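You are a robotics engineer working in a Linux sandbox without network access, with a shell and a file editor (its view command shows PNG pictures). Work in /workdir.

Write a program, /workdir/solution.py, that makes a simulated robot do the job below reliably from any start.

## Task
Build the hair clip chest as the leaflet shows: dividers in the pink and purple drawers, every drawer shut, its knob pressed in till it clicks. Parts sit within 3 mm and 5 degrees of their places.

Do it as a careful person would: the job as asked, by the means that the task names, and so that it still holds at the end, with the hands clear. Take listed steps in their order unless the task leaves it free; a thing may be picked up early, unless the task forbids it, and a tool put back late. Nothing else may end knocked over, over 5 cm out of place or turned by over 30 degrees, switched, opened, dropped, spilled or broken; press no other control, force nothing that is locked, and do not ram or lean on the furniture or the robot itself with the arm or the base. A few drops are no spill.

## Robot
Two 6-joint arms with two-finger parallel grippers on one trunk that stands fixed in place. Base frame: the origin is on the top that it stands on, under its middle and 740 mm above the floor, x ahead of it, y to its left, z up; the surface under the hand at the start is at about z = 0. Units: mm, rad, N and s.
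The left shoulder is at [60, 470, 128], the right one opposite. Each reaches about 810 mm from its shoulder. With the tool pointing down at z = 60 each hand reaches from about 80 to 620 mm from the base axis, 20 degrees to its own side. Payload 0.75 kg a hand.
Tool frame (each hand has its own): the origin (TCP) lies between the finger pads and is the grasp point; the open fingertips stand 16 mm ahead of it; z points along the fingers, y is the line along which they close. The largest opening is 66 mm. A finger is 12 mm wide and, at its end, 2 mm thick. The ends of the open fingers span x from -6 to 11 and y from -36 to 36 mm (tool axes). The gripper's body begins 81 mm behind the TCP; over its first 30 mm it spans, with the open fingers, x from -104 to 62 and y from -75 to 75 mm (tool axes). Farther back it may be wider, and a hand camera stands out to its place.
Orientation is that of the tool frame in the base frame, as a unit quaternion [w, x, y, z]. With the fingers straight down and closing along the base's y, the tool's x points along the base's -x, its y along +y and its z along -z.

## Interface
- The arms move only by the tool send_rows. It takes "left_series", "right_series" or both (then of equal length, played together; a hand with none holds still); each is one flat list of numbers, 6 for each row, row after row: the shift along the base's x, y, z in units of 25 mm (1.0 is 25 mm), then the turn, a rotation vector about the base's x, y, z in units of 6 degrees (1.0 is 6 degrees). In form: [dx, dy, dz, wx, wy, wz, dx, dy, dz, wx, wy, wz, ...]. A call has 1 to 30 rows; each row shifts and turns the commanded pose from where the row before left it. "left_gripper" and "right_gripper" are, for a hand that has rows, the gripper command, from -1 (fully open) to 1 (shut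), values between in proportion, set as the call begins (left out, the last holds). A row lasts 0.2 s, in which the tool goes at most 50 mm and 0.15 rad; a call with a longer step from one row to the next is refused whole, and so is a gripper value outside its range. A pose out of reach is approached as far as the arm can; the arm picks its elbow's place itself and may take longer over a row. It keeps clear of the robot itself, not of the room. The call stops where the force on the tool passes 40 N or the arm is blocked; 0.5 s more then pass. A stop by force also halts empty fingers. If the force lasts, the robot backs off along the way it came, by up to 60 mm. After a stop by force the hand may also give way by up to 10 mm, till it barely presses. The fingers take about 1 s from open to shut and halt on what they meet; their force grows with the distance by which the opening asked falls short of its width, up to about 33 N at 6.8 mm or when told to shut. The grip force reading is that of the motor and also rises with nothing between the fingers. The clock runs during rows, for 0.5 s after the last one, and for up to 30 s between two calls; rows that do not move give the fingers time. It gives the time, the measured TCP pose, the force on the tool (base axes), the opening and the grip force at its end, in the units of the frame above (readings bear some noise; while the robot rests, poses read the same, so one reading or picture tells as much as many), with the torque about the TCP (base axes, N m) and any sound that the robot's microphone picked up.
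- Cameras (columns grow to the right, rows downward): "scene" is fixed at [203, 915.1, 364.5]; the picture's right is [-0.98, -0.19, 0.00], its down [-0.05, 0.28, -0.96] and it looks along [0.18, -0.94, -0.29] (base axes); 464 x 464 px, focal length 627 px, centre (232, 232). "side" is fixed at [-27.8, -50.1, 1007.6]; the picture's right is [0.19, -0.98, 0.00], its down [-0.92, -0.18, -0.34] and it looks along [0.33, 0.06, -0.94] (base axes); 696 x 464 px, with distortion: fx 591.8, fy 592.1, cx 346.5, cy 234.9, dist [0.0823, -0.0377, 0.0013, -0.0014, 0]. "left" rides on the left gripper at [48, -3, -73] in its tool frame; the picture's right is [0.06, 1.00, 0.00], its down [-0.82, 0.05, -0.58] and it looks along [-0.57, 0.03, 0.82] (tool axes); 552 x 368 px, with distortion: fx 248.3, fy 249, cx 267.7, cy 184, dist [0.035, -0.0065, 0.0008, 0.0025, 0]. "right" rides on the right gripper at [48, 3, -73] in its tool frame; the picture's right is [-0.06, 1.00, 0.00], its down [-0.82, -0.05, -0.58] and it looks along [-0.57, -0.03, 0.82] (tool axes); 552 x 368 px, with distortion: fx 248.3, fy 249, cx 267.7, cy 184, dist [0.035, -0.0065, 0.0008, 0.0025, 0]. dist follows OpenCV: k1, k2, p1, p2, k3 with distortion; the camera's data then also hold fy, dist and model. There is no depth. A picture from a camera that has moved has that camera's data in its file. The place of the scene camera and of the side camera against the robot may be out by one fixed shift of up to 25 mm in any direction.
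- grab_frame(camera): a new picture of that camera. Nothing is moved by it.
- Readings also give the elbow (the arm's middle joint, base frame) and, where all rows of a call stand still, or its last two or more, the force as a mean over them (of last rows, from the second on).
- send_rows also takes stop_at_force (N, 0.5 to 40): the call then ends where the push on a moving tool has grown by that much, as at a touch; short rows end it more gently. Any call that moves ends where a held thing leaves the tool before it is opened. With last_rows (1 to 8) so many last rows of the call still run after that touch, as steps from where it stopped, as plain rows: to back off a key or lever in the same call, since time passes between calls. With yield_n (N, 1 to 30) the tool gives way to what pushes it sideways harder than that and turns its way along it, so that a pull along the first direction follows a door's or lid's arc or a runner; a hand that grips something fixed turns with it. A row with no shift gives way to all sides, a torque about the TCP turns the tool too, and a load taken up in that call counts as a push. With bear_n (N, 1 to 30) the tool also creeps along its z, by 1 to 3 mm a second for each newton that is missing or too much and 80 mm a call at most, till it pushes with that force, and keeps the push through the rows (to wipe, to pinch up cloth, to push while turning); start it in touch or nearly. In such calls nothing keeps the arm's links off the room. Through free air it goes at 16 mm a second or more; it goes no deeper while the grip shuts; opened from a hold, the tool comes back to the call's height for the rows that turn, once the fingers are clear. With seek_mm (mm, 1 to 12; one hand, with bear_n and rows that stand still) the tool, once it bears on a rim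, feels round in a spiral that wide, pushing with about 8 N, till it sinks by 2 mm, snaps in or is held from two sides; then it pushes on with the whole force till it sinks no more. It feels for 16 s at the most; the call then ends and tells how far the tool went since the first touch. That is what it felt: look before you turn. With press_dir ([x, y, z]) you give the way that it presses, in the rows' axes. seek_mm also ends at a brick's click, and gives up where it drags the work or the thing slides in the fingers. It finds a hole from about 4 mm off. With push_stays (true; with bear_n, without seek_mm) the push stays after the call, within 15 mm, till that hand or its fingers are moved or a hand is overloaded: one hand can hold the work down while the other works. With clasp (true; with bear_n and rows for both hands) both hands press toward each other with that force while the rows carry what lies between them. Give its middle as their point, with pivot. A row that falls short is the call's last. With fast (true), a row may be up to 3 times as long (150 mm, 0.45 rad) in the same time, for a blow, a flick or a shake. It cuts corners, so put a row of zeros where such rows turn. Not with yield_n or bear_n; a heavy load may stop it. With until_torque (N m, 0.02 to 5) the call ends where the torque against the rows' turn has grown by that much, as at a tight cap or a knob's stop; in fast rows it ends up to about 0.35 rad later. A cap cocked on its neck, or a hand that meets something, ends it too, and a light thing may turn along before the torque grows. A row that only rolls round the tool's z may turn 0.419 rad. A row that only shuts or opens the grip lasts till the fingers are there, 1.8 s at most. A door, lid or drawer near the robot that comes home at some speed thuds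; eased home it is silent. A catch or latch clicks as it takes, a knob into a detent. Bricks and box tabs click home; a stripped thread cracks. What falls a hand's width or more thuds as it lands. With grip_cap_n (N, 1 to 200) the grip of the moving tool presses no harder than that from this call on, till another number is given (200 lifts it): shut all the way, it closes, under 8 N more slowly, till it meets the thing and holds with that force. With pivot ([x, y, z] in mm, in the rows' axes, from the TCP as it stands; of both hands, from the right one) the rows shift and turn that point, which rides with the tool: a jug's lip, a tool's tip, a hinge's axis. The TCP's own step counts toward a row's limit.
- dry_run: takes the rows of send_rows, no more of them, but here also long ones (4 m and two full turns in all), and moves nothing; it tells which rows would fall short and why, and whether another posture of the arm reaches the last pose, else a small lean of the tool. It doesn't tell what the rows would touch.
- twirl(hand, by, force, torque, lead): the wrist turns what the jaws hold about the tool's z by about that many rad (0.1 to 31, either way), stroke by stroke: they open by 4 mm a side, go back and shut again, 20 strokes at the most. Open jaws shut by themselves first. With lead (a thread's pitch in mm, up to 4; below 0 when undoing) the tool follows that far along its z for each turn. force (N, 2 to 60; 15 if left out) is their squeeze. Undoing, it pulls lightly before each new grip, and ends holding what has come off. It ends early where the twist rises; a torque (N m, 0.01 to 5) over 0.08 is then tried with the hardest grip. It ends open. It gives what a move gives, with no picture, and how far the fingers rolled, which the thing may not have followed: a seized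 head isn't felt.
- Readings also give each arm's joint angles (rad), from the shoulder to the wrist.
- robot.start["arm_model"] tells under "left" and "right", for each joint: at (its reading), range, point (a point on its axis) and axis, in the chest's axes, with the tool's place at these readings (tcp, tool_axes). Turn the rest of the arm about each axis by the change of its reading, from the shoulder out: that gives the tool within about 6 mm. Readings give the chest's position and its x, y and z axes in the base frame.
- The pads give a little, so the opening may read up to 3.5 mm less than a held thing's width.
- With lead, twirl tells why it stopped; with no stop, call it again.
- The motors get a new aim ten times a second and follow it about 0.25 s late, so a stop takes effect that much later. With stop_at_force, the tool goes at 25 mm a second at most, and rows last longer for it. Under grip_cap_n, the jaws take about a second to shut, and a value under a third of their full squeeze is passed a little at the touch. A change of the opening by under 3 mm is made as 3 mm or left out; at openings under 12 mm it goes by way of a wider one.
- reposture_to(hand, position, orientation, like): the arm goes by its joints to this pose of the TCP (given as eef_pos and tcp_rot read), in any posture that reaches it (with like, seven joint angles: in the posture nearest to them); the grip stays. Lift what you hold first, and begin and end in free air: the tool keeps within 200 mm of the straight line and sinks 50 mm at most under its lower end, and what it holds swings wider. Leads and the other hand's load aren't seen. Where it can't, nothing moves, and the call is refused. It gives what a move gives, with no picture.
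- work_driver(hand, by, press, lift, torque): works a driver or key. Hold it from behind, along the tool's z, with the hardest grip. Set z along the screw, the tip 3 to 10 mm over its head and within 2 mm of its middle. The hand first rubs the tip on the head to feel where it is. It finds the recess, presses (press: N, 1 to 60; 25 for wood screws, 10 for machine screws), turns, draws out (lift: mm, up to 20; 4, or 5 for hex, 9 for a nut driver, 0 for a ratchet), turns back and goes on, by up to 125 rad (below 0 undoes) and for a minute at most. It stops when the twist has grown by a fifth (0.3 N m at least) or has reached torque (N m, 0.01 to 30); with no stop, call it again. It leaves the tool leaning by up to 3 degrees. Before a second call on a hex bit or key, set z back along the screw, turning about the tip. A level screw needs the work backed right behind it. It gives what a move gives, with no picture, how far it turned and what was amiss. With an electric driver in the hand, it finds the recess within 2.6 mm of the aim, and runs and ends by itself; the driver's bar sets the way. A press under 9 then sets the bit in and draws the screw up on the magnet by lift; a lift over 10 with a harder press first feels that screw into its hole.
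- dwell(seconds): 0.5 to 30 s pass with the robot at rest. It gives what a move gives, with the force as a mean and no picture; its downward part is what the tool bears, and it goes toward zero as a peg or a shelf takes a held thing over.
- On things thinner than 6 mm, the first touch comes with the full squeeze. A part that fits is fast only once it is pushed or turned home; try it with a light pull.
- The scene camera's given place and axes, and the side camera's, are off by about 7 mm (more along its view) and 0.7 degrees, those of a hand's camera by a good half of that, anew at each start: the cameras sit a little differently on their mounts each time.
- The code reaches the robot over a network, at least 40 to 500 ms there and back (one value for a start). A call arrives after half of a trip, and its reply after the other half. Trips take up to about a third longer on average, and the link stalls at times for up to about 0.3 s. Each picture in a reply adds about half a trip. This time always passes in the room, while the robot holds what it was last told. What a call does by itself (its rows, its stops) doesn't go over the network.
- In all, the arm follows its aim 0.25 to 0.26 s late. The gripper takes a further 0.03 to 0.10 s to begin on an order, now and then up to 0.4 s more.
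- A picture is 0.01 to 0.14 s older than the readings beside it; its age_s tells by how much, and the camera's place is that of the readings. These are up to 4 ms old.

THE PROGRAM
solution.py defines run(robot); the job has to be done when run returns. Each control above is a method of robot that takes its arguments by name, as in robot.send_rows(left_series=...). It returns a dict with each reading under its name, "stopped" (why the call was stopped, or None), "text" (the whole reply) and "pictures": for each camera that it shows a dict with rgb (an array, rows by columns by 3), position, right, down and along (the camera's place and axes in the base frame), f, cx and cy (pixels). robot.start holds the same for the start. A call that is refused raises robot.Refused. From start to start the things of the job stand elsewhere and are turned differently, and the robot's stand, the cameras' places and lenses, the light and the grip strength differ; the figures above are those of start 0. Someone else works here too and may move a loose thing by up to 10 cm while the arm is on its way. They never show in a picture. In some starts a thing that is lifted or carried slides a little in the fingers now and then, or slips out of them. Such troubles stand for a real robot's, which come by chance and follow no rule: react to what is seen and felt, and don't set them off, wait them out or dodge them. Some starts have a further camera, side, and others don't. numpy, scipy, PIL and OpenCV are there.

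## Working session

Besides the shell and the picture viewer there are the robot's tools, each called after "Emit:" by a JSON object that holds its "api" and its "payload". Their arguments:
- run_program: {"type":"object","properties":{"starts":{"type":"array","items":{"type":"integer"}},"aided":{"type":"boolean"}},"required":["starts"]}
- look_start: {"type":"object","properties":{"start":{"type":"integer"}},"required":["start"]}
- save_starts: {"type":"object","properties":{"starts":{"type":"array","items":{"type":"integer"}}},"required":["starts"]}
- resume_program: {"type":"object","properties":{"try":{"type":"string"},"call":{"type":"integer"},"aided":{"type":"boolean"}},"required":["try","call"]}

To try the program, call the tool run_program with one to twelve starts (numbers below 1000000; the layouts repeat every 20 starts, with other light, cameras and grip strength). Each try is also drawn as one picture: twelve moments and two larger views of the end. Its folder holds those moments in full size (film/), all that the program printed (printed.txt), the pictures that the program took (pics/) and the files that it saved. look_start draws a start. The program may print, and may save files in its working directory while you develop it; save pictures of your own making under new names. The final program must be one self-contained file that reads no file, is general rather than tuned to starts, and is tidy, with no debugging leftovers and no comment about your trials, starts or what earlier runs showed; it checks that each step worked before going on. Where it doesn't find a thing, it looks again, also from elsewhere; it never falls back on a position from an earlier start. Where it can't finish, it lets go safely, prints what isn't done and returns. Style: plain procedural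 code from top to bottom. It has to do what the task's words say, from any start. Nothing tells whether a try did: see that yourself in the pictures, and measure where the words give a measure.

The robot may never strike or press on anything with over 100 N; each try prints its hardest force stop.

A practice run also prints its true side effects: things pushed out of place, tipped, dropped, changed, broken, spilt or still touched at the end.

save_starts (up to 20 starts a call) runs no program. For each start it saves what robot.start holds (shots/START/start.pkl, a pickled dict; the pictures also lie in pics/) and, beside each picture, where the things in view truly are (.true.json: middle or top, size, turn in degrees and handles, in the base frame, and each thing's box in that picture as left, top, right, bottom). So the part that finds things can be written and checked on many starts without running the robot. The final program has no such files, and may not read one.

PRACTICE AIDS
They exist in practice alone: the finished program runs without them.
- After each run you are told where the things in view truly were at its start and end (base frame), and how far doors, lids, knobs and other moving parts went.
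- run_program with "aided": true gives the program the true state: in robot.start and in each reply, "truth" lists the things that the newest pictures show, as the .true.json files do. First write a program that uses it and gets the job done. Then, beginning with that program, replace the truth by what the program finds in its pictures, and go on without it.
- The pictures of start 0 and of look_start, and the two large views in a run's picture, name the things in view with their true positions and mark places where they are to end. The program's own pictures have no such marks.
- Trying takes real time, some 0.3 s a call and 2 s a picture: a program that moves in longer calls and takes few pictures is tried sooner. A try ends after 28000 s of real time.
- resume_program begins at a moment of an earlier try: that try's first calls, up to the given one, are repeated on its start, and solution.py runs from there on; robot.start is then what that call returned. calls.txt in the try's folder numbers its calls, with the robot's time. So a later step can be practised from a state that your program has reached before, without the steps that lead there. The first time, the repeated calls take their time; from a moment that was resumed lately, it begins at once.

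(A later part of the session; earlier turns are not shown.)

```bash
cd /workdir; cat src/e_filter.py
```

```text
# ---------------------------------------------------------------- the filter
# Per arm it keeps 24 numbers: joint offsets, flex under weight, a local joint error, the camera's mount.
# Per part it keeps a pose: in the base frame, or in the tool's axes while a hand holds the part.

parts = {}
belief = {}
strays = {}
maybe_tipped = set()
GOOD_FIT = dict(base=0.5, tier=0.5, top=0.55, purple=0.55, green=0.55, pink=0.55, divider=0.45, knob=0.45)
# How far a part may be off its rest if it has come down on a tray's rim or on another part.
ASKEW = np.diag([0, 0, 6, 0.12, 0.12, 0]) ** 2


def sigmas(along, turn):
    """A covariance from standard deviations along the axes (mm) and about them (degrees)."""
    return np.diag(np.r_[along * np.ones(3), np.radians(turn) * np.ones(3)] ** 2)


def set_up_filter(start):
    for kind, count in COUNTS.items():
        for k in range(count):
            name = kind if count == 1 else "%s %d" % (kind, k + 1)
            parts[name] = dict(kind=kind, slot=48 + 6 * len(parts), pose=np.eye(4), hand=None, carrier=None,
                               lost=True, racked=False, built=False)
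    belief["P"] = np.zeros((48 + 6 * len(parts),) * 2)
    for k, (hand, arm) in enumerate(arms.items()):
        picture = start["pictures"][hand]
        balance_colours(hand, picture)
        arm["slot"] = 24 * k
        block = np.diag(np.r_[[0.04] * 6, [0.0, 0.002, 0.003, 0.02, 0.02, 0.0], [LOCAL_ERROR] * 6, np.zeros(6)] ** 2)
        block[18:, 18:] = find_mount(hand, picture, start)
        belief["P"][24 * k:24 * k + 24, 24 * k:24 * k + 24] = block


def put(name, T, spread, hand=None):
    """Sets a part's pose anew."""
    part, P = parts[name], belief["P"]
    own = slice(part["slot"], part["slot"] + 6)
    P[own], P[:, own] = 0, 0
    P[own, own] = spread
    part.update(pose=T, hand=hand, lost=False)


def loosen(names, spread):
    """Allows that the parts have moved as one, by spread in the axes of the first."""
    G = np.zeros((len(belief["P"]), 6))
    for name in names:
        G[parts[name]["slot"]:parts[name]["slot"] + 6] = adjoint(inverse(where(name)) @ where(names[0]))
    belief["P"] += G @ spread @ G.T


def distrust(hand, angle):
    """Allows that each joint of the arm is off by about this angle more."""
    offsets = arms[hand]["slot"] + np.arange(6)
    belief["P"][offsets, offsets] += angle ** 2


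def attach(name, carrier, place, spread):
    """Sets a part down at a place in the axes of another, and counts it to the chest."""
    put(name, where(carrier) @ place, spread)
    P, A = belief["P"], adjoint(inverse(place))
    own, other = (slice(parts[n]["slot"], parts[n]["slot"] + 6) for n in (name, carrier))
    P[own] = A @ P[other]
    P[:, own] = P[:, other] @ A.T
    P[own, own] += spread
    parts[name].update(built=True, carrier=carrier)


def respin(name, side):
    """Counts a symmetric part as turned to another of its like sides."""
    part, P, A = parts[name], belief["P"], adjoint(inverse(side))
    own = slice(part["slot"], part["slot"] + 6)
    P[own] = A @ P[own]
    P[:, own] = P[:, own] @ A.T
    part["pose"] = part["pose"] @ side


def where(name):
    part = parts[name]
    return tool(part["hand"]) @ part["pose"] if part["hand"] else part["pose"]


def camera(hand):
    return tool(hand) @ arms[hand]["mount"]


def arm_rows(hand, T, with_mount):
    """How the filter's numbers move a frame at T that rides on the hand, in that frame's axes."""
    arm = arms[hand]
    at, J = jacobian(hand, true_joints(hand))
    J = adjoint(inverse(T) @ at) @ J
    G = np.zeros((6, len(belief["P"])))
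    G[:, arm["slot"]:arm["slot"] + 18] = np.c_[J, J * weight_torque(hand, arm["q"]), J]
    if with_mount:
        G[:, arm["slot"] + 18:arm["slot"] + 24] = adjoint(inverse(T) @ at @ arm["mount"])
    return G


def expect(hand, name):
    """The part's pose in the camera's axes, and how the filter's numbers move it."""
    part, T = parts[name], where(name)
    G = -arm_rows(hand, T, True)
    G[:, part["slot"]:part["slot"] + 6] = np.eye(6)
    if part["hand"]:
        G += arm_rows(part["hand"], T, False)
    return inverse(camera(hand)) @ T, G


def absorb(hand, name, fit):
    """Corrects the filter by a fit of the part in the hand's picture."""
    P, A = belief["P"], fit["rows"]
    noise = np.eye(6) + A @ sigmas(0.08, 0.06) @ A.T
    done = np.zeros(len(P))
    for _ in range(3):
        T, G = expect(hand, name)
        H = A @ G
        gain = np.linalg.solve(H @ P @ H.T + noise, H @ P).T
        step = gain @ (fit["miss"] - A @ step_to(fit["pose"], T) + H @ done) - done
        done += step
        for arm in arms.values():
            own = step[arm["slot"]:arm["slot"] + 24]
            arm.update(offset=arm["offset"] + own[:6], flex=arm["flex"] + own[6:12], local=arm["local"] + own[12:18],
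                       mount=nudge(arm["mount"], own[18:]))
        for part in parts.values():
            part["pose"] = nudge(part["pose"], step[part["slot"]:part["slot"] + 6])
    P -= gain @ H @ P
    belief["P"] = (P + P.T) / 2


def surprise(hand, name, fit, extra=0):
    """The squared distance, in standard deviations, between a fit and what the filter expected."""
    T, G = expect(hand, name)
    A = fit["rows"]
    miss = fit["miss"] - A @ step_to(fit["pose"], T)
    return miss @ np.linalg.solve(np.eye(6) + A @ (G @ belief["P"] @ G.T + sigmas(0.12, 0.1) + extra) @ A.T, miss)


def age_arms():
    """Forgets the local joint errors as the arms move on."""
    P = belief["P"]
    for hand, arm in arms.items():
        own, kept = slice(arm["slot"] + 12, arm["slot"] + 18), local_share(hand, arm["q"])
        P[own] *= kept
        P[:, own] *= kept
        P[own, own] += np.eye(6) * (1 - kept ** 2) * LOCAL_ERROR ** 2
        arm.update(local=arm["local"] * kept, looked=arm["q"])


def look(robot, hand):
    picture = robot.grab_frame(camera=hand)["pictures"][hand]
    age_arms()
    return make_view(hand, picture)


def blockers_of(hand, name, T):
    """The other known parts that may hide a part at T from the hand's camera, in the camera's axes."""
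    to_camera = inverse(camera(hand))
    found = [("rack", T)] if parts[name]["racked"] else []
    for other, part in parts.items():
        if other != name and not part["lost"]:
            place = to_camera @ where(other)
            share = np.clip(place[:3, 3] @ T[:3, 3] / (T[:3, 3] @ T[:3, 3]), 0, 1)
            if norm(place[:3, 3] - share * T[:3, 3]) < 160:
                found.append((part["kind"], place))
    return found


def measure(view, name, extra=0):
    """Fits a known part where the filter expects it, give or take extra. Returns the fit, or None."""
    hand = view["hand"]
    T, G = expect(hand, name)
    spread = 2 * G @ belief["P"] @ G.T + sigmas(0.3, 0.3) + extra
    return fit_part(view, parts[name]["kind"], T, spread, blockers_of(hand, name, T))


def upright(T, spread):
    """A spread given in the base's axes, in those of T."""
    A = np.kron(np.eye(2), T[:3, :3].T)
    return A @ spread @ A.T


def play(name, slack):
    """The spread of a part that has moved by about slack: between the pads, in its seat or on the table."""
    part = parts[name]
    if part["hand"]:
        A = adjoint(inverse(part["pose"]) @ pose(PAD))
        return A @ sigmas(np.array([0.6, 0.1, 0.6]) * slack, np.array([0.6, 2.0, 0.3]) * slack) @ A.T
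    if part["built"] and COLOUR[part["kind"]] != "wood":
        return sigmas(slack * (Y if part["kind"] in DRAWERS else Z), 0)
    return upright(where(name), sigmas(slack * (X + Y), 0.6 * slack * Z))


def moves_with(name):
    """The part and those that go along when it moves."""
    whole = parts[name]["built"] and COLOUR[parts[name]["kind"]] == "wood"
    return [name] + [other for other, part in parts.items()
                     if other != name and part["built"] and (whole or part["carrier"] == name)]


def sight(view, name, slacks=(0, 3, 9)):
    """Measures a part and corrects the filter, allowing that it moved if it must have. Tells whether it showed."""
    hand, part = view["hand"], parts[name]
    slides = part["built"] and part["kind"] in DRAWERS
    own = sigmas(0.35, 0.3) + play(name, 10 * slides)
    best, merit = None, GOOD_FIT[part["kind"]] - 0.08 * part["built"]
    for slack in slacks:
        fit = measure(view, name, play(name, slack))
        note(view, name, slack, fit)
        shows = fit and fit["support"] > (3 if part["kind"] == "knob" else 8)
        if shows and surprise(hand, name, fit, own + play(name, slack + 1)) < 30:
            doubt = (0.2 if part["built"] else 0.12) * (surprise(hand, name, fit, own) > 30)
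            if fit["quality"] - doubt > merit:
                best, merit = fit, fit["quality"] - doubt
        if merit > GOOD_FIT[part["kind"]] + 0.1 and (slack or not slides):
            break
    if best and surprise(hand, name, best) > 22:
        loosen([name], sigmas(0.35, 0.3))
        slack = next((slack for slack in (0.5, 1, 2, 4, 8) if surprise(hand, name, best, play(name, slack)) < 15), 16)
        loosen(moves_with(name), play(name, 2 * slack))
        log('    moved', name, slack)
    if best:
        absorb(hand, name, best)
    return best is not None


# ---------------------------------------------------------------- finding parts

def known():
    return [name for name, part in parts.items() if not part["lost"] and not part["hand"]]


def loose(kind):
    return [name for name in known() if parts[name]["kind"] == kind and not parts[name]["built"]]


def lost(kind):
    return [name for name, part in parts.items() if part["kind"] == kind and part["lost"]]


def lose(name):
    """Counts a part as lost, and keeps in mind where it was last."""
    strays[parts[name]["kind"]] = where(name)[:3, 3] * (X + Y)
    put(name, where(name), sigmas(3, 3))
    parts[name].update(lost=True, built=False, carrier=None)


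def bounds(kind, T):
    """The least and the greatest corner of the box round a part at T."""
    form = shape(kind)
    middle, half = carry(T, (form["low"] + form["high"]) / 2), np.abs(T[:3, :3]) @ (form["high"] - form["low"]) / 2
    return middle - half, middle + half


def taken(eye, point):
    """Whether a known part stands at the point, or a part of the chest hides it from the eye."""
    for name in known():
        form, into = shape(parts[name]["kind"]), inverse(where(name))
        box, p = np.c_[form["low"] - 5, form["high"] + 5].reshape(1, 6), carry(into, [point])
        if inside(box, p)[0] or (parts[name]["built"] and hidden(box, carry(into, eye), p)[0]):
            return True
    return False


def guesses(view, kind, rest, count):
    """Poses, from the rest pose shifted and turned on the table, where the picture has the part's colour and outline."""
    rng = np.random.default_rng(0)
    tint = colour_mask(view, "ridge" if kind == "divider" else COLOUR[kind])
    rows, columns = np.nonzero(tint > 0.7)
    if len(rows) < 12:
        return []
    low, high = bounds("tier", shift(z=PLINTH) @ rest) if kind == "base" else bounds(kind, rest)
    high[2] -= dict(base=0, top=28).get(kind, 0)
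    level_seen = high[2] if kind == "divider" else (low[2] + high[2]) / 2
    eye, some = camera(view["hand"]), rng.integers(len(rows), size=15000)
    d = rays(view, np.c_[columns[some], rows[some]]) @ eye[:3, :3].T
    spots = eye[:3, 3] + d * ((level_seen - eye[2, 3]) / np.minimum(d[:, 2], -1e-3))[:, None]
    spots = spots[(spots[:, 0] > 70) & (spots[:, 0] < 545) & (np.abs(spots[:, 1]) < 600)]
    if not len(spots):
        return []
    yaws = rng.uniform(0, np.pi, len(spots))
    ring = np.array([(x, y) for x in (-1, -0.5, 0, 0.5, 1) for y in (-1, -0.5, 0, 0.5, 1) if max(abs(x), abs(y)) == 1])
    soft = blur(np.where(view["free"], tint, 0.4), 1.0 if kind in ("divider", "knob") else 2.0)

    def tint_at(flat, z):
        x = spots[:, :1] + np.outer(np.cos(yaws), flat[:, 0]) - np.outer(np.sin(yaws), flat[:, 1])
        y = spots[:, 1:2] + np.outer(np.sin(yaws), flat[:, 0]) + np.outer(np.cos(yaws), flat[:, 1])
        points = carry(inverse(eye), np.stack([x, y, 0 * x + z], -1))
        return np.where(in_view(view, points), sample(soft, project(view, points)), 0.4)

    half = (high - low)[:2] / 2
    within, around = ring * np.maximum(half - 4, 0), ring * (half + 6)
    score = (tint_at(within, high[2]) + tint_at(within, level_seen)).mean(1) / 2
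    outside = np.minimum(tint_at(around, high[2]), tint_at(around, low[2]))
    score -= outside.max(1) if kind == "divider" else outside.mean(1)
    if kind == "knob":
        flips = range(0, 360, 30 if rest[2, 2] < 0.9 else 360)
    else:
        flips = (0,) if kind in ("top", "divider") else (0, 180)
    found = []
    while len(found) < count * len(flips) and score.max() > 0.25:
        k = score.argmax()
        if not taken(eye[:3, 3], spots[k] - 2 * Z):
            centred = shift(*-(low + high)[:2] / 2, -level_seen) @ rest
            found += [pose(spots[k]) @ spin(Z, np.degrees(yaws[k]) + flip) @ centred for flip in flips]
        close = np.linalg.norm(spots - spots[k], axis=1) < max(14, 0.6 * half.min())
        score[close & ((np.abs(np.sin(yaws - yaws[k])) < 0.5) | (kind == "knob"))] = -1
    return found


def merit_of(fit):
    """The edges that a fit explains, less those that it misses."""
    return fit["support"] * (1 - 0.8 * (1 / fit["quality"] - 1)) if fit and fit["quality"] > 0.1 else -np.inf


def try_guess(view, name, T):
    """Fits a lost part near the guess T, which holds in the picture but leaves the distance and the tilt open."""
    put(name, T, np.zeros((6, 6)))
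    parts[name].update(lost=True, racked=parts[name]["kind"] in ("divider", "knob") and T[2, 2] > 0.9)
    seen, G = expect(view["hand"], name)
    doubt = np.diag(upright(inverse(T), G @ belief["P"] @ G.T))
    ray = np.r_[(T[:3, 3] - camera(view["hand"])[:3, 3]), 0, 0, 0]
    spread = sigmas(np.array([3, 3, 1]), np.array([0, 0, 8])) + np.diag(np.r_[0, 0, 0, doubt[3:5] + 2e-5, 0])
    spread += np.outer(ray, ray) * (doubt[2] + 4) / ray[2] ** 2 + ASKEW * (parts[name]["kind"] in maybe_tipped)
    return fit_part(view, parts[name]["kind"], seen, upright(T, spread), blockers_of(view["hand"], name, seen))


def second_guesses(view, name, T):
    """Where a first fit from the guess T has the part, set back on its rest along the line of sight; also front to back."""
    fit, eye = try_guess(view, name, T), camera(view["hand"])
    if not fit or fit["quality"] < 0.45:
        return []
    if parts[name]["kind"] in ("divider", "knob"):
        return [T]
    seen = eye @ fit["pose"]
    ray = seen[:3, 3] - eye[:3, 3]
    middle = eye[:3, 3] + ray * (T[2, 3] - eye[2, 3]) / ray[2]
    T = pose(middle) @ spin(Z, heading(seen @ inverse(T))) @ pose(turn=turn_of(T))
    return [T] if parts[name]["kind"] == "top" else [T, T @ spin(Z, 180)]


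def discover(view, kinds):
    """Enters the lost parts of these kinds, which share a colour, that the picture shows well."""
    hand, tries = view["hand"], []
    for kind in kinds:
        missing = lost(kind)
        for rest in RESTS[kind] + TIPPED_RESTS * (kind in DRAWERS and kind in maybe_tipped) if missing else []:
            first = guesses(view, kind, rest, len(missing) + 2 + 2 * (kind in ("base", "top", "divider")))
            for T in [T for guess in first for T in second_guesses(view, missing[0], guess)]:
                fit = try_guess(view, missing[0], T)
                whole = fit and in_view(view, carry(fit["pose"], shape(kind)["edges"][:, :3])).mean() > 0.7
                if whole and fit["quality"] > (0.78 if kind == "divider" else 0.62):
                    tries.append((merit_of(fit), kind, T, fit, parts[missing[0]]["racked"]))
    for merit, kind, T, fit, racked in sorted(tries, key=lambda entry: -entry[0]):
        middle = np.mean(bounds(kind, camera(hand) @ fit["pose"]), axis=0)
        if lost(kind) and merit > 2 and not taken(camera(hand)[:3, 3], np.r_[middle[:2], min(middle[2], 30)]):
            name = lost(kind)[0]
            height = 0.5 if kind == "base" else 3 if parts["base"]["built"] and not racked else 1.5
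            spread = sigmas(np.array([40, 40, height]), np.array([0.2, 0.2, 30])) + ASKEW * (kind in maybe_tipped)
            put(name, T, upright(T, spread))
            # While the arms are still being measured, a very clear drawer overrules what was found before.
            if kind in DRAWERS and fit["quality"] > 0.85 and not parts["base"]["built"] and surprise(hand, name, fit) > 30:
                distrust(hand, 0.03)
            parts[name].update(racked=racked, lost=surprise(hand, name, fit) > 30)
            note(view, name, -1, fit)
            if not parts[name]["lost"]:
                absorb(hand, name, fit)


def share_in_view(view, name):
    return in_view(view, carry(expect(view["hand"], name)[0], shape(parts[name]["kind"])["edges"][:, :3])).mean()


def take_stock(view):
    """Measures the known large parts that a picture shows clearly, the best first, and looks in it for the lost parts."""
    fits = {name: measure(view, name) for name in known() if parts[name]["kind"] not in ("divider", "knob")
            and not parts[name]["built"] and share_in_view(view, name) > 0.7}
    for name in sorted(filter(fits.get, fits), key=lambda name: -fits[name]["quality"]):
        fit = measure(view, name)
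        note(view, name, 0, fit)
        if fit and fit["quality"] > 0.8 and surprise(view["hand"], name, fit) < 22:
            absorb(view["hand"], name, fit)
    for kinds in (["purple"], ["green"], ["pink"], ["base", "tier", "top"], ["divider"], ["knob"]):
        discover(view, kinds)
```

```bash
cd /workdir; cat src/f_hands.py
```

```text
# ---------------------------------------------------------------- moving among the parts

PARK = dict(left=shift(250, 300, 230) @ DOWN, right=shift(270, -300, 230) @ DOWN)
BODY = np.array([(x, y, z) for x in np.linspace(-104, 62, 8) for y in np.linspace(-75, 75, 7) for z in (-81, -110)]
                + [(x, y, -62) for x in (30, 64) for y in (-21, 0, 21)]
                + [(x, y, z) for x in (-35, 35) for y in (-35, 35) for z in (-140, -170, -200)])


def other_hand(hand):
    return "left" if hand == "right" else "right"


def held(hand):
    return next((name for name, part in parts.items() if part["hand"] == hand), None)


def clashes(points, margin, but=None):
    """Whether any of the points comes within the margin of a known part."""
    for name in known():
        form, p = shape(parts[name]["kind"]), carry(inverse(where(name)), points)
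        if name != but and ((p > form["low"] - margin) & (p < form["high"] + margin)).all(1).any():
            return True
    return False


def cramped(T, name):
    """Whether the gripper's body at T is too near the table, the wall, the robot's pole or any part but the one named."""
    points = carry(T, BODY)
    near_room = (points[:, 1] < WALL_Y + 10) | (points[:, 2] < 13)
    near_pole = np.linalg.norm(points[:, :2], axis=1) < np.where(points[:, 2] < 120, 66, 25)
    return near_room.any() or near_pole.any() or clashes(points, np.array([12, 12, 4]), name)


def stop_leaning(robot, hand):
    """Takes the hand off the chest if it holds that down."""
    arm = arms[hand]
    if arm["leaning"] is not None:
        push, arm["leaning"] = arm["leaning"], None
        bear(robot, hand, arm["q"], push, 0 * push)
        move(robot, hand, shift(z=35) @ tool(hand), pace=10)


def travel(robot, hand, goal):
    """Rises till all is clear, crosses by the joints so that the wrist turns the way it can, and comes down to the goal."""
    stop_leaning(robot, hand)
    here, name = tool(hand), held(hand)
    points = np.vstack([BODY, *finger_points(FINGER_HULLS[0], arms[hand]["width"])]
                       + ([carry(parts[name]["pose"], shape(parts[name]["kind"])["edges"][::5, :3])] if name else []))
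    for height in np.arange(min(here[2, 3], goal[2, 3]), 330, 15):
        up, over = (shift(z=max(0.0, height - T[2, 3])) @ T for T in (here, goal))
        rise, end = line(hand, true_joints(hand), [up], 15.0), solve(hand, over)
        if end is None:
            raise Trouble("a pose is out of reach")
        count = int(max(np.abs(end - rise[-1]).max() / 0.11, norm(over[:3, 3] - up[:3, 3]) / 28)) + 2
        across = []
        for f in (1 - np.cos(np.linspace(0, np.pi, count + 1)[1:])) / 4 + np.linspace(0, 0.5, count + 1)[1:]:
            between = rise[-1] + (end - rise[-1]) * f
            T = chain(hand, between)[0]
            raised = solve(hand, shift(z=max(0.0, height - T[2, 3])) @ T, between)
            across.append(between if raised is None else raised)
        swept = np.vstack([carry(chain(hand, q)[0], points) for q in rise[-1:] + across])
        if swept[:, 2].min() > 45 and not clashes(swept, np.array([25, 25, 18])):
            break
    drive(robot, hand, [readings_for(hand, q) for q in rise + across + line(hand, end, [goal], 15.0)])


def park(robot, hand):
    if norm(tool(hand)[:3, 3] - PARK[hand][:3, 3]) > 40:
        travel(robot, hand, PARK[hand])


def make_way(robot, hand, point):
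    """Parks the other hand, unless that holds the chest down well away from the point."""
    other = other_hand(hand)
    if arms[other]["leaning"] is None or point[1] < tool(other)[1, 3] + 130:
        park(robot, other)


def grasps(point, turns, leans):
    """Tool poses in a part's axes with the pads at the point, each with a cost: the first lean is the best."""
    return [(shift(*point) @ spin(Z, turn) @ spin(Y, -lean) @ DOWN @ pose(-PAD), abs(lean - leans[0]) / 100)
            for turn in turns for lean in leans]


def easiest(hand, options, *places):
    """The grasp that strains the arm least with the part at and just above these places, and its cost."""
    costs = [cost + strain(hand, *[shift(z=rise) @ T @ G for T in places for rise in (0, 45)]) for G, cost in options]
    return options[int(np.argmin(costs))][0], min(costs)


# ---------------------------------------------------------------- looking for parts

SURVEY_ROWS = (318, 200, 430)


def look_down(robot, hand, point, distance, leans=(0, 15, 30, 45)):
    """A picture from above with the point clear of the fingers, or None if the arm can't get there."""
    options = [(G @ shift(0.325 * distance - 17, 0, -distance), cost + 0.3 * (turn != 0)) for turn in (0, 40, -40, 80, -80)
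               for G, cost in grasps((0, 0, 0), (turn,), leans)]
    costs = [np.inf if cramped(pose(point) @ G, None) else cost + strain(hand, pose(point) @ G) for G, cost in options]
    if min(costs) == np.inf:
        return None
    make_way(robot, hand, point)
    travel(robot, hand, pose(point) @ options[int(np.argmin(costs))][0])
    set_grip(robot, hand, 66)
    return look(robot, hand)


def survey(robot, rows, kind=None):
    """Looks the table over in rows, with each hand on its own side, till a part of the kind is found."""
    for hand in arms:
        park(robot, hand)
    for x in rows:
        for hand, lanes in (("left", (370, 215, 60)), ("right", (-60, -215, -370))):
            for y in lanes:
                view = look_down(robot, hand, (x, y, 0), 220, (-10, 5, 20, 35))
                if view:
                    take_stock(view)
                if kind and loose(kind):
                    return


def look_for(robot, hand, kind, point, distance):
    """Looks at a point, with the other hand if need be. Returns the parts of the kind that it makes out afresh."""
    view = look_down(robot, hand, point, distance) or look_down(robot, other_hand(hand), point, distance)
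    if not view:
        return []
    for name in loose(kind):
        parts[name]["lost"] = share_in_view(view, name) > 0.7 and not sight(view, name, (0,))
    others = loose(kind)
    discover(view, [kind])
    return [name for name in loose(kind) if name not in others]


def find(robot, hand, kind):
    """A loose part of the kind, freshly made out from close above. One that has strayed comes first."""
    for tries in range(6):
        seen = []
        if kind in strays:
            spot = strays.pop(kind)
            for ahead in (0, -90, 70):
                seen = seen or look_for(robot, hand, kind, spot + ahead * X, 240)
        if not loose(kind):
            survey(robot, SURVEY_ROWS, kind)
        if not loose(kind) and kind in (*DRAWERS, "tier", "top") and kind not in maybe_tipped:
            maybe_tipped.add(kind)
            continue
        if not loose(kind):
            break
        name = min(seen or loose(kind), key=lambda name: norm(where(name)[:2, 3] - (250, 0)))
        spot = np.mean(bounds(kind, where(name)), axis=0)
        lose(name)
        seen = look_for(robot, hand, kind, spot, max(130, 2.1 * norm(shape(kind)["high"][:2])) * (1 + 0.1 * tries))
        if seen:
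            del strays[kind]
            return min(seen, key=lambda other: norm(where(other)[:3, 3] - spot))
    raise Trouble("no loose " + kind + " part is to be seen")


def sight_all(robot, hand, *names):
    """Takes a picture and measures the parts in it. Returns those that did not show."""
    view = look(robot, hand)
    return [name for name in names if not sight(view, name)]


def must_see(robot, hand, *names):
    """Measures the parts, if need be again from higher up. A loose one that does not show counts as lost."""
    unseen = sight_all(robot, hand, *names)
    if unseen:
        move(robot, hand, shift(z=15) @ tool(hand), pace=8)
        unseen = sight_all(robot, hand, *unseen)
    for name in unseen:
        if not parts[name]["built"] and not parts[name]["hand"]:
            lose(name)
        raise Trouble(name + " is not where it was")


# ---------------------------------------------------------------- taking and placing

# Per kind: grasps, the width between the pads, and the opening on the way in.
GRIPS = dict(base=(grasps((0, 0, PLINTH + STOREY - 16), (90, -90), (0, 15, -15, 25, -25, 35, -35)), 6, 34),
             tier=(grasps((0, 0, STOREY - 14), (90,), (0, 10, 20, 30, 40)), 6, 30),
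             top=(grasps((0, 0, 30), (180,), (-20, -30, -40)), 12, 30),
             divider=(grasps((0, 0, 25), (90,), (0, 10, 20, 30, 40)), 49, 62),
             knob=(grasps((0, 0, 16), (0,), (45, 52)), 15, 25),
             **dict.fromkeys(DRAWERS, (grasps((0, -34, 18), (90,), (0, 10, -10, 20)), 56, 66)))
# The like for shifting a knob that lies too awkwardly for those.
SPARE_KNOB_GRIP = (grasps((-1, 0, 14), (0,), (90, 70, 110, 52, 128)), 15, 25)
SIDE_STEPS = ((0, 0), (0, 0), (1, 0), (-1, 0), (0, 1), (0, -1), (1, 1), (-1, -1), (1, -1), (-1, 1),
              (2, 0), (-2, 0), (0, 2), (0, -2))


def grip_holds(hand):
    return -3.8 < arms[hand]["width"] - arms[hand]["gripped"] < 1.5


def choose_grasp(hands, name, options, *places):
    """The hand and the grasp that take a part to the places most easily, if need be by another of its like sides."""
    choices = [(np.inf, None, None, shift())]
    for side in LIKE_SIDES.get(parts[name]["kind"], [shift()]):
        T = where(name) @ side
        roomy = [(G, cost) for G, cost in options if abs((T @ G)[2, 1]) < 0.25 and not cramped(T @ G, name)]
        for hand in hands if roomy else ():
            G, cost = easiest(hand, roomy, T, *places)
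            turned = parts[name]["kind"] == "top" and abs(wrap(heading(T) - heading(places[0]))) > 90
            choices.append((cost + turned, hand, G, side))
    _, hand, G, side = min(choices, key=lambda choice: choice[0])
    respin(name, side)
    return hand, G


def take_hold(hand, name, G):
    """Enters a part as held: the pads centre it and square it, and leave the rest as it stood."""
    parts[name].update(origin=where(name), grasp=G, racked=False)
    G = nudge(G, step_to(G, inverse(where(name)) @ tool(hand)) * (1, 0, 1, 0, 1, 0))
    A = adjoint(G @ pose(PAD))
    put(name, inverse(G), A @ sigmas(np.array([1.0, 0.5, 1.0]), np.array([2.0, 2.0, 1.5])) @ A.T, hand=hand)


def choose_rest(view, name):
    """A lying knob is level or tipped onto its collar. That looks alike from above, but not in this slanted view."""
    T = where(name)
    head = pose(carry(T, (0, 0, 14)))
    other = head @ spin(unit(np.cross(T[:3, 2], Z)), -25 if T[2, 2] > 0.2 else 25) @ inverse(head) @ T
    first = merit_of(measure(view, name, play(name, 1)))
    parts[name]["pose"] = other
    log('  rest', first, merit_of(measure(view, name, play(name, 1))))
    if merit_of(measure(view, name, play(name, 1))) < first + 1:
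        parts[name]["pose"] = T


def rake(robot, hand, goal):
    """Where a finger has landed on a rack, draws the knob between the open fingers sideways till both can sink.

    Returns how far they stay short of the grasp.
    """
    racks = np.mean([part["origin"][:3, 3] for part in parts.values()
                     if part["kind"] in ("divider", "knob") and "origin" in part], axis=0)
    away = 17 if (goal[:3, 3] - racks) @ goal[:3, 1] > 0 else -17
    lightly = shift(z=tool(hand)[2, 3] - goal[2, 3] - 1)
    for aside in (goal @ shift(y=away), goal @ shift(y=-away)):
        press(robot, hand, goal, lightly @ goal, lightly @ aside, aside)
        goal, miss = aside, settle(robot, hand, aside, 1.2, PAD)
        log('  raked', step_to(tool(hand), goal))
        if miss < 4:
            break
    return miss


def pick(robot, hand, name, G, width, opening):
    """Looks at the part twice on the way in, grips it, checks the grip and lifts it, unless it is the base."""
    make_way(robot, hand, where(name)[:3, 3])
    travel(robot, hand, where(name) @ G @ shift(z=-65))
    set_grip(robot, hand, 66)
    lying = parts[name]["kind"] == "knob" and not parts[name]["racked"]
    if lying:
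        choose_rest(look(robot, hand), name)
    must_see(robot, hand, name)
    set_grip(robot, hand, opening)
    move(robot, hand, where(name) @ G @ shift(z=-26), pace=12)
    must_see(robot, hand, name)
    goal = where(name) @ G
    arms[hand].update(way_out=[goal @ shift(z=-40)], gripped=width)
    move(robot, hand, goal @ shift(z=-20), goal, pace=7)
    miss = settle(robot, hand, goal, 0.9, PAD)
    log('  pick miss', name, step_to(tool(hand), goal) * [1, 1, 1, 57, 57, 57])
    if miss > 4 and lying and goal[2, 2] < -0.9:
        miss = rake(robot, hand, goal)
    if miss > 4.5:
        move(robot, hand, arms[hand]["way_out"].pop(), pace=8)
        raise Blocked("something is in the way of " + name)
    set_grip(robot, hand, 0)
    if not grip_holds(hand):
        set_grip(robot, hand, opening)
        raise Trouble("the grip on " + name + " failed")
    take_hold(hand, name, G)
    arms[hand]["way_out"] = []
    if name != "base":
        move(robot, hand, shift(z=25) @ tool(hand), pace=6)


def spare_place(kind):
    """A free place before the chest where a drawer can stand or a knob can lie."""
    rest = shift(z=7.5) @ spin(Y, -90) @ spin(Z, 180) if kind == "knob" else shift()
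    places = [where("base") @ shift(x, -150) @ rest for x in (0, -50, 50)]
    return min(places, key=lambda place: clashes(place[None, :3, 3], 25))


def spare_drawer_grips():
    """Ways to take a drawer however it rests: by its front wall, across its width at either end, or across its height."""
    grips = [(G, 6, 26) for G, _ in grasps((0, -44, 27), (0, 180), (0, 20, -20))]
    for side in (1, -1):
        for way in (1, -1):
            leans = way * np.array((35, 45, 55, 0, 90, 125, 135, 145, 180))
            grips += [(G, 6, 26) for G, _ in grasps((8 * side, -44, 27), (90 - 90 * side * way,), leans[:3])]
            grips += [(G, 56, 66) for G, _ in grasps((0, -34 * side, 17), (90 * side * way,), leans)]
        grips += [(spin(Y, 90 * side) @ G, 34, 56) for G, _ in grasps((-17 * side, -42, 14), (90, -90), (0, 25, -25))]
    return grips


def plan_regrasp(name):
    """The first of the few easy moves that bring a drawer upright to the spare place: its hand, grip and place."""
    spot = spare_place(parts[name]["kind"])
    rests = [shift()] + TIPPED_RESTS + [rest @ spin(Z, 180) for rest in TIPPED_RESTS[:2]]
    places = [spot @ spin(Z, turn) @ rest for rest in rests for turn in range(0, 360, 45)]
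    ways = [(hand, grip) for hand in arms for grip in spare_drawer_grips()]
    costs = np.full((len(places) + 1, len(ways)), np.inf)
    for i, place in enumerate(places + [where(name)]):
        for k, (hand, (G, width, _)) in enumerate(ways):
            T = place @ G
            if T[2, 2] < -0.5 and abs(T[2, 1]) < 0.25 and not cramped(T, name):
                costs[i, k] = 1 + width / 100 + strain(hand, T, T @ shift(z=-65), shift(z=45) @ T)
    moves = costs[:, None] + costs[None, :-1]
    to_go = np.where(np.arange(len(places)) == 0, 0, np.inf)
    for _ in range(3):
        to_go = np.minimum(to_go, (moves[:-1].min(2) + to_go).min(1))
    totals = moves[-1] + to_go[:, None]
    i, k = np.unravel_index(totals.argmin(), totals.shape)
    log('  plan', totals.min(), i, k)
    return (*ways[k], places[i]) if totals[i, k] < np.inf else (None, None, None)


def shift_aside(robot, name):
    """Takes a drawer or a knob any way that it can be reached, and puts it down in the open."""
    hand = None
    if parts[name]["kind"] in DRAWERS:
        hand, grip, place = plan_regrasp(name)
    elif parts[name]["kind"] == "knob":
        place = spare_place("knob")
        hand, G = choose_grasp(arms, name, SPARE_KNOB_GRIP[0], place)
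        grip = (G, *SPARE_KNOB_GRIP[1:])
    if hand is None:
        raise Trouble(name + " is out of reach")
    log('  aside', name, hand, where(name)[:3].ravel(), place[:3].ravel(), grip[1])
    pick(robot, hand, name, *grip)
    parts[name]["origin"] = place
    set_down(robot, hand)


def fetch(robot, hand, kind, *places):
    """Finds a part of the kind that is to go to the places, picks it up and lifts it clear, unless the hand holds one."""
    options, width, opening = GRIPS[kind]
    for other in arms:
        if held(other) and (other != hand or not any((G == parts[held(hand)]["grasp"]).all() for G, _ in options)):
            set_down(robot, other)
    for _ in range(4):
        if held(hand):
            return held(hand)
        name = find(robot, hand, kind)
        G = choose_grasp([hand], name, options, *places)[1]
        try:
            if G is None:
                raise Blocked("there is no room for the hand at " + name)
            pick(robot, hand, name, G, width, opening)
        except Blocked:
            shift_aside(robot, name)
    if not held(hand):
        raise Trouble("no " + kind + " part can be taken")
    return held(hand)


def holding(name, place):
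    """The tool pose that has the held part at the place."""
    return place @ inverse(parts[name]["pose"])


def offset(name, place, point=(0, 0, 0)):
    """How far a point of the part is from where the place has it, in the place's axes."""
    return carry(inverse(place) @ where(name), point) - point


def line_up(robot, hand, name, mouth, way, side_step, point=(0, 0, 0)):
    """Brings the held part just before the mouth of its seat, or a step to the side of that.

    way is the direction that leads in, in the part's axes. Returns a function that gives the tool's pose with the
    part so many mm in.
    """
    aside = 0.7 * np.array(side_step) @ [axis for axis in (X, Y, Z) if abs(axis @ way) < 0.5]
    settle(robot, hand, holding(name, mouth @ pose(aside - 2.5 * way)), 0.45, carry(parts[name]["pose"], point))
    before, stand = tool(hand), offset(name, mouth, point)
    log('  before', stand, turn_of(inverse(mouth) @ where(name)) * 57.3, aside)
    miss = stand - aside + 2.5 * way
    if norm(miss - way * max(0.0, miss @ way)) > 4.5:
        raise Trouble(name + " can't be lined up")
    return lambda depth: pose(mouth[:3, :3] @ (aside + depth * way - stand)) @ before


def work_in(robot, hand, name, at, way, watch, eye=None, point=(0, 0, 0), push=5.5, depth=2.2, force=0):
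    """Pushes the held part into its seat, at least by the depth; at() is its pose at the mouth.

    Before each push the camera of the hand named eye measures the parts to watch.
    """
    for side_step in SIDE_STEPS:
        sight_all(robot, eye or hand, *watch)
        along, load = line_up(robot, hand, name, at(), way, side_step, point), force * at()[:3, :3] @ way
        press(robot, hand, tool(hand), along(push))
        log('  pressed', offset(name, at(), point))
        if force:
            bear(robot, hand, arms[hand]["q"], 0 * load, load)
            log('  borne', offset(name, at(), point))
        if offset(name, at(), point) @ way > depth:
            return
        if force:
            bear(robot, hand, arms[hand]["q"], load, 0 * load)
        press(robot, hand, tool(hand), along(-4), pace=3)
    raise Trouble(name + " does not go in")


def set_down(robot, hand):
    """Puts the held part down: a knob in the open, any other at its origin."""
    name = held(hand)
    place = spare_place("knob") if parts[name]["kind"] == "knob" else parts[name]["origin"]
    goal = place @ parts[name]["grasp"]
    goal[2, 3] += max(0.0, place[2, 3] - (goal @ parts[name]["pose"])[2, 3])
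    make_way(robot, hand, place[:3, 3])
    travel(robot, hand, shift(z=30) @ goal)
    press(robot, hand, shift(z=30) @ goal, goal, pace=5)
    set_grip(robot, hand, min(66, arms[hand]["width"] + 18))
    put(name, place, sigmas(3, 3))
    lose(name)
    move(robot, hand, tool(hand) @ shift(z=-50), pace=10)


def back_out(robot, hand):
    """Notes a dropped part, leaves the work the way the hand came, and makes sure of the arm's command."""
    arm, name = arms[hand], held(hand)
    way_out, arm["way_out"] = arm["way_out"], []
    if name:
        take_readings(robot.dwell(seconds=1))
    if name and not grip_holds(hand):
        lose(name)
    if arm["leaning"] is None:
        move(robot, hand, *way_out or [shift(z=15) @ tool(hand)], pace=8)
        take_command(robot, hand)


def recover(robot, afresh):
    """After trouble: backs both hands out, trusts the filter less, and puts held parts down to begin afresh."""
    for hand in arms:
        distrust(hand, 0.003)
    for action in (back_out, set_down) if afresh else (back_out,):
        for hand in arms:
            try:
                if action is back_out or (held(hand) and parts[held(hand)]["kind"] != "divider"):
                    action(robot, hand)
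            except (Trouble, robot.Refused) as trouble:
                print("Trouble:", trouble)
```

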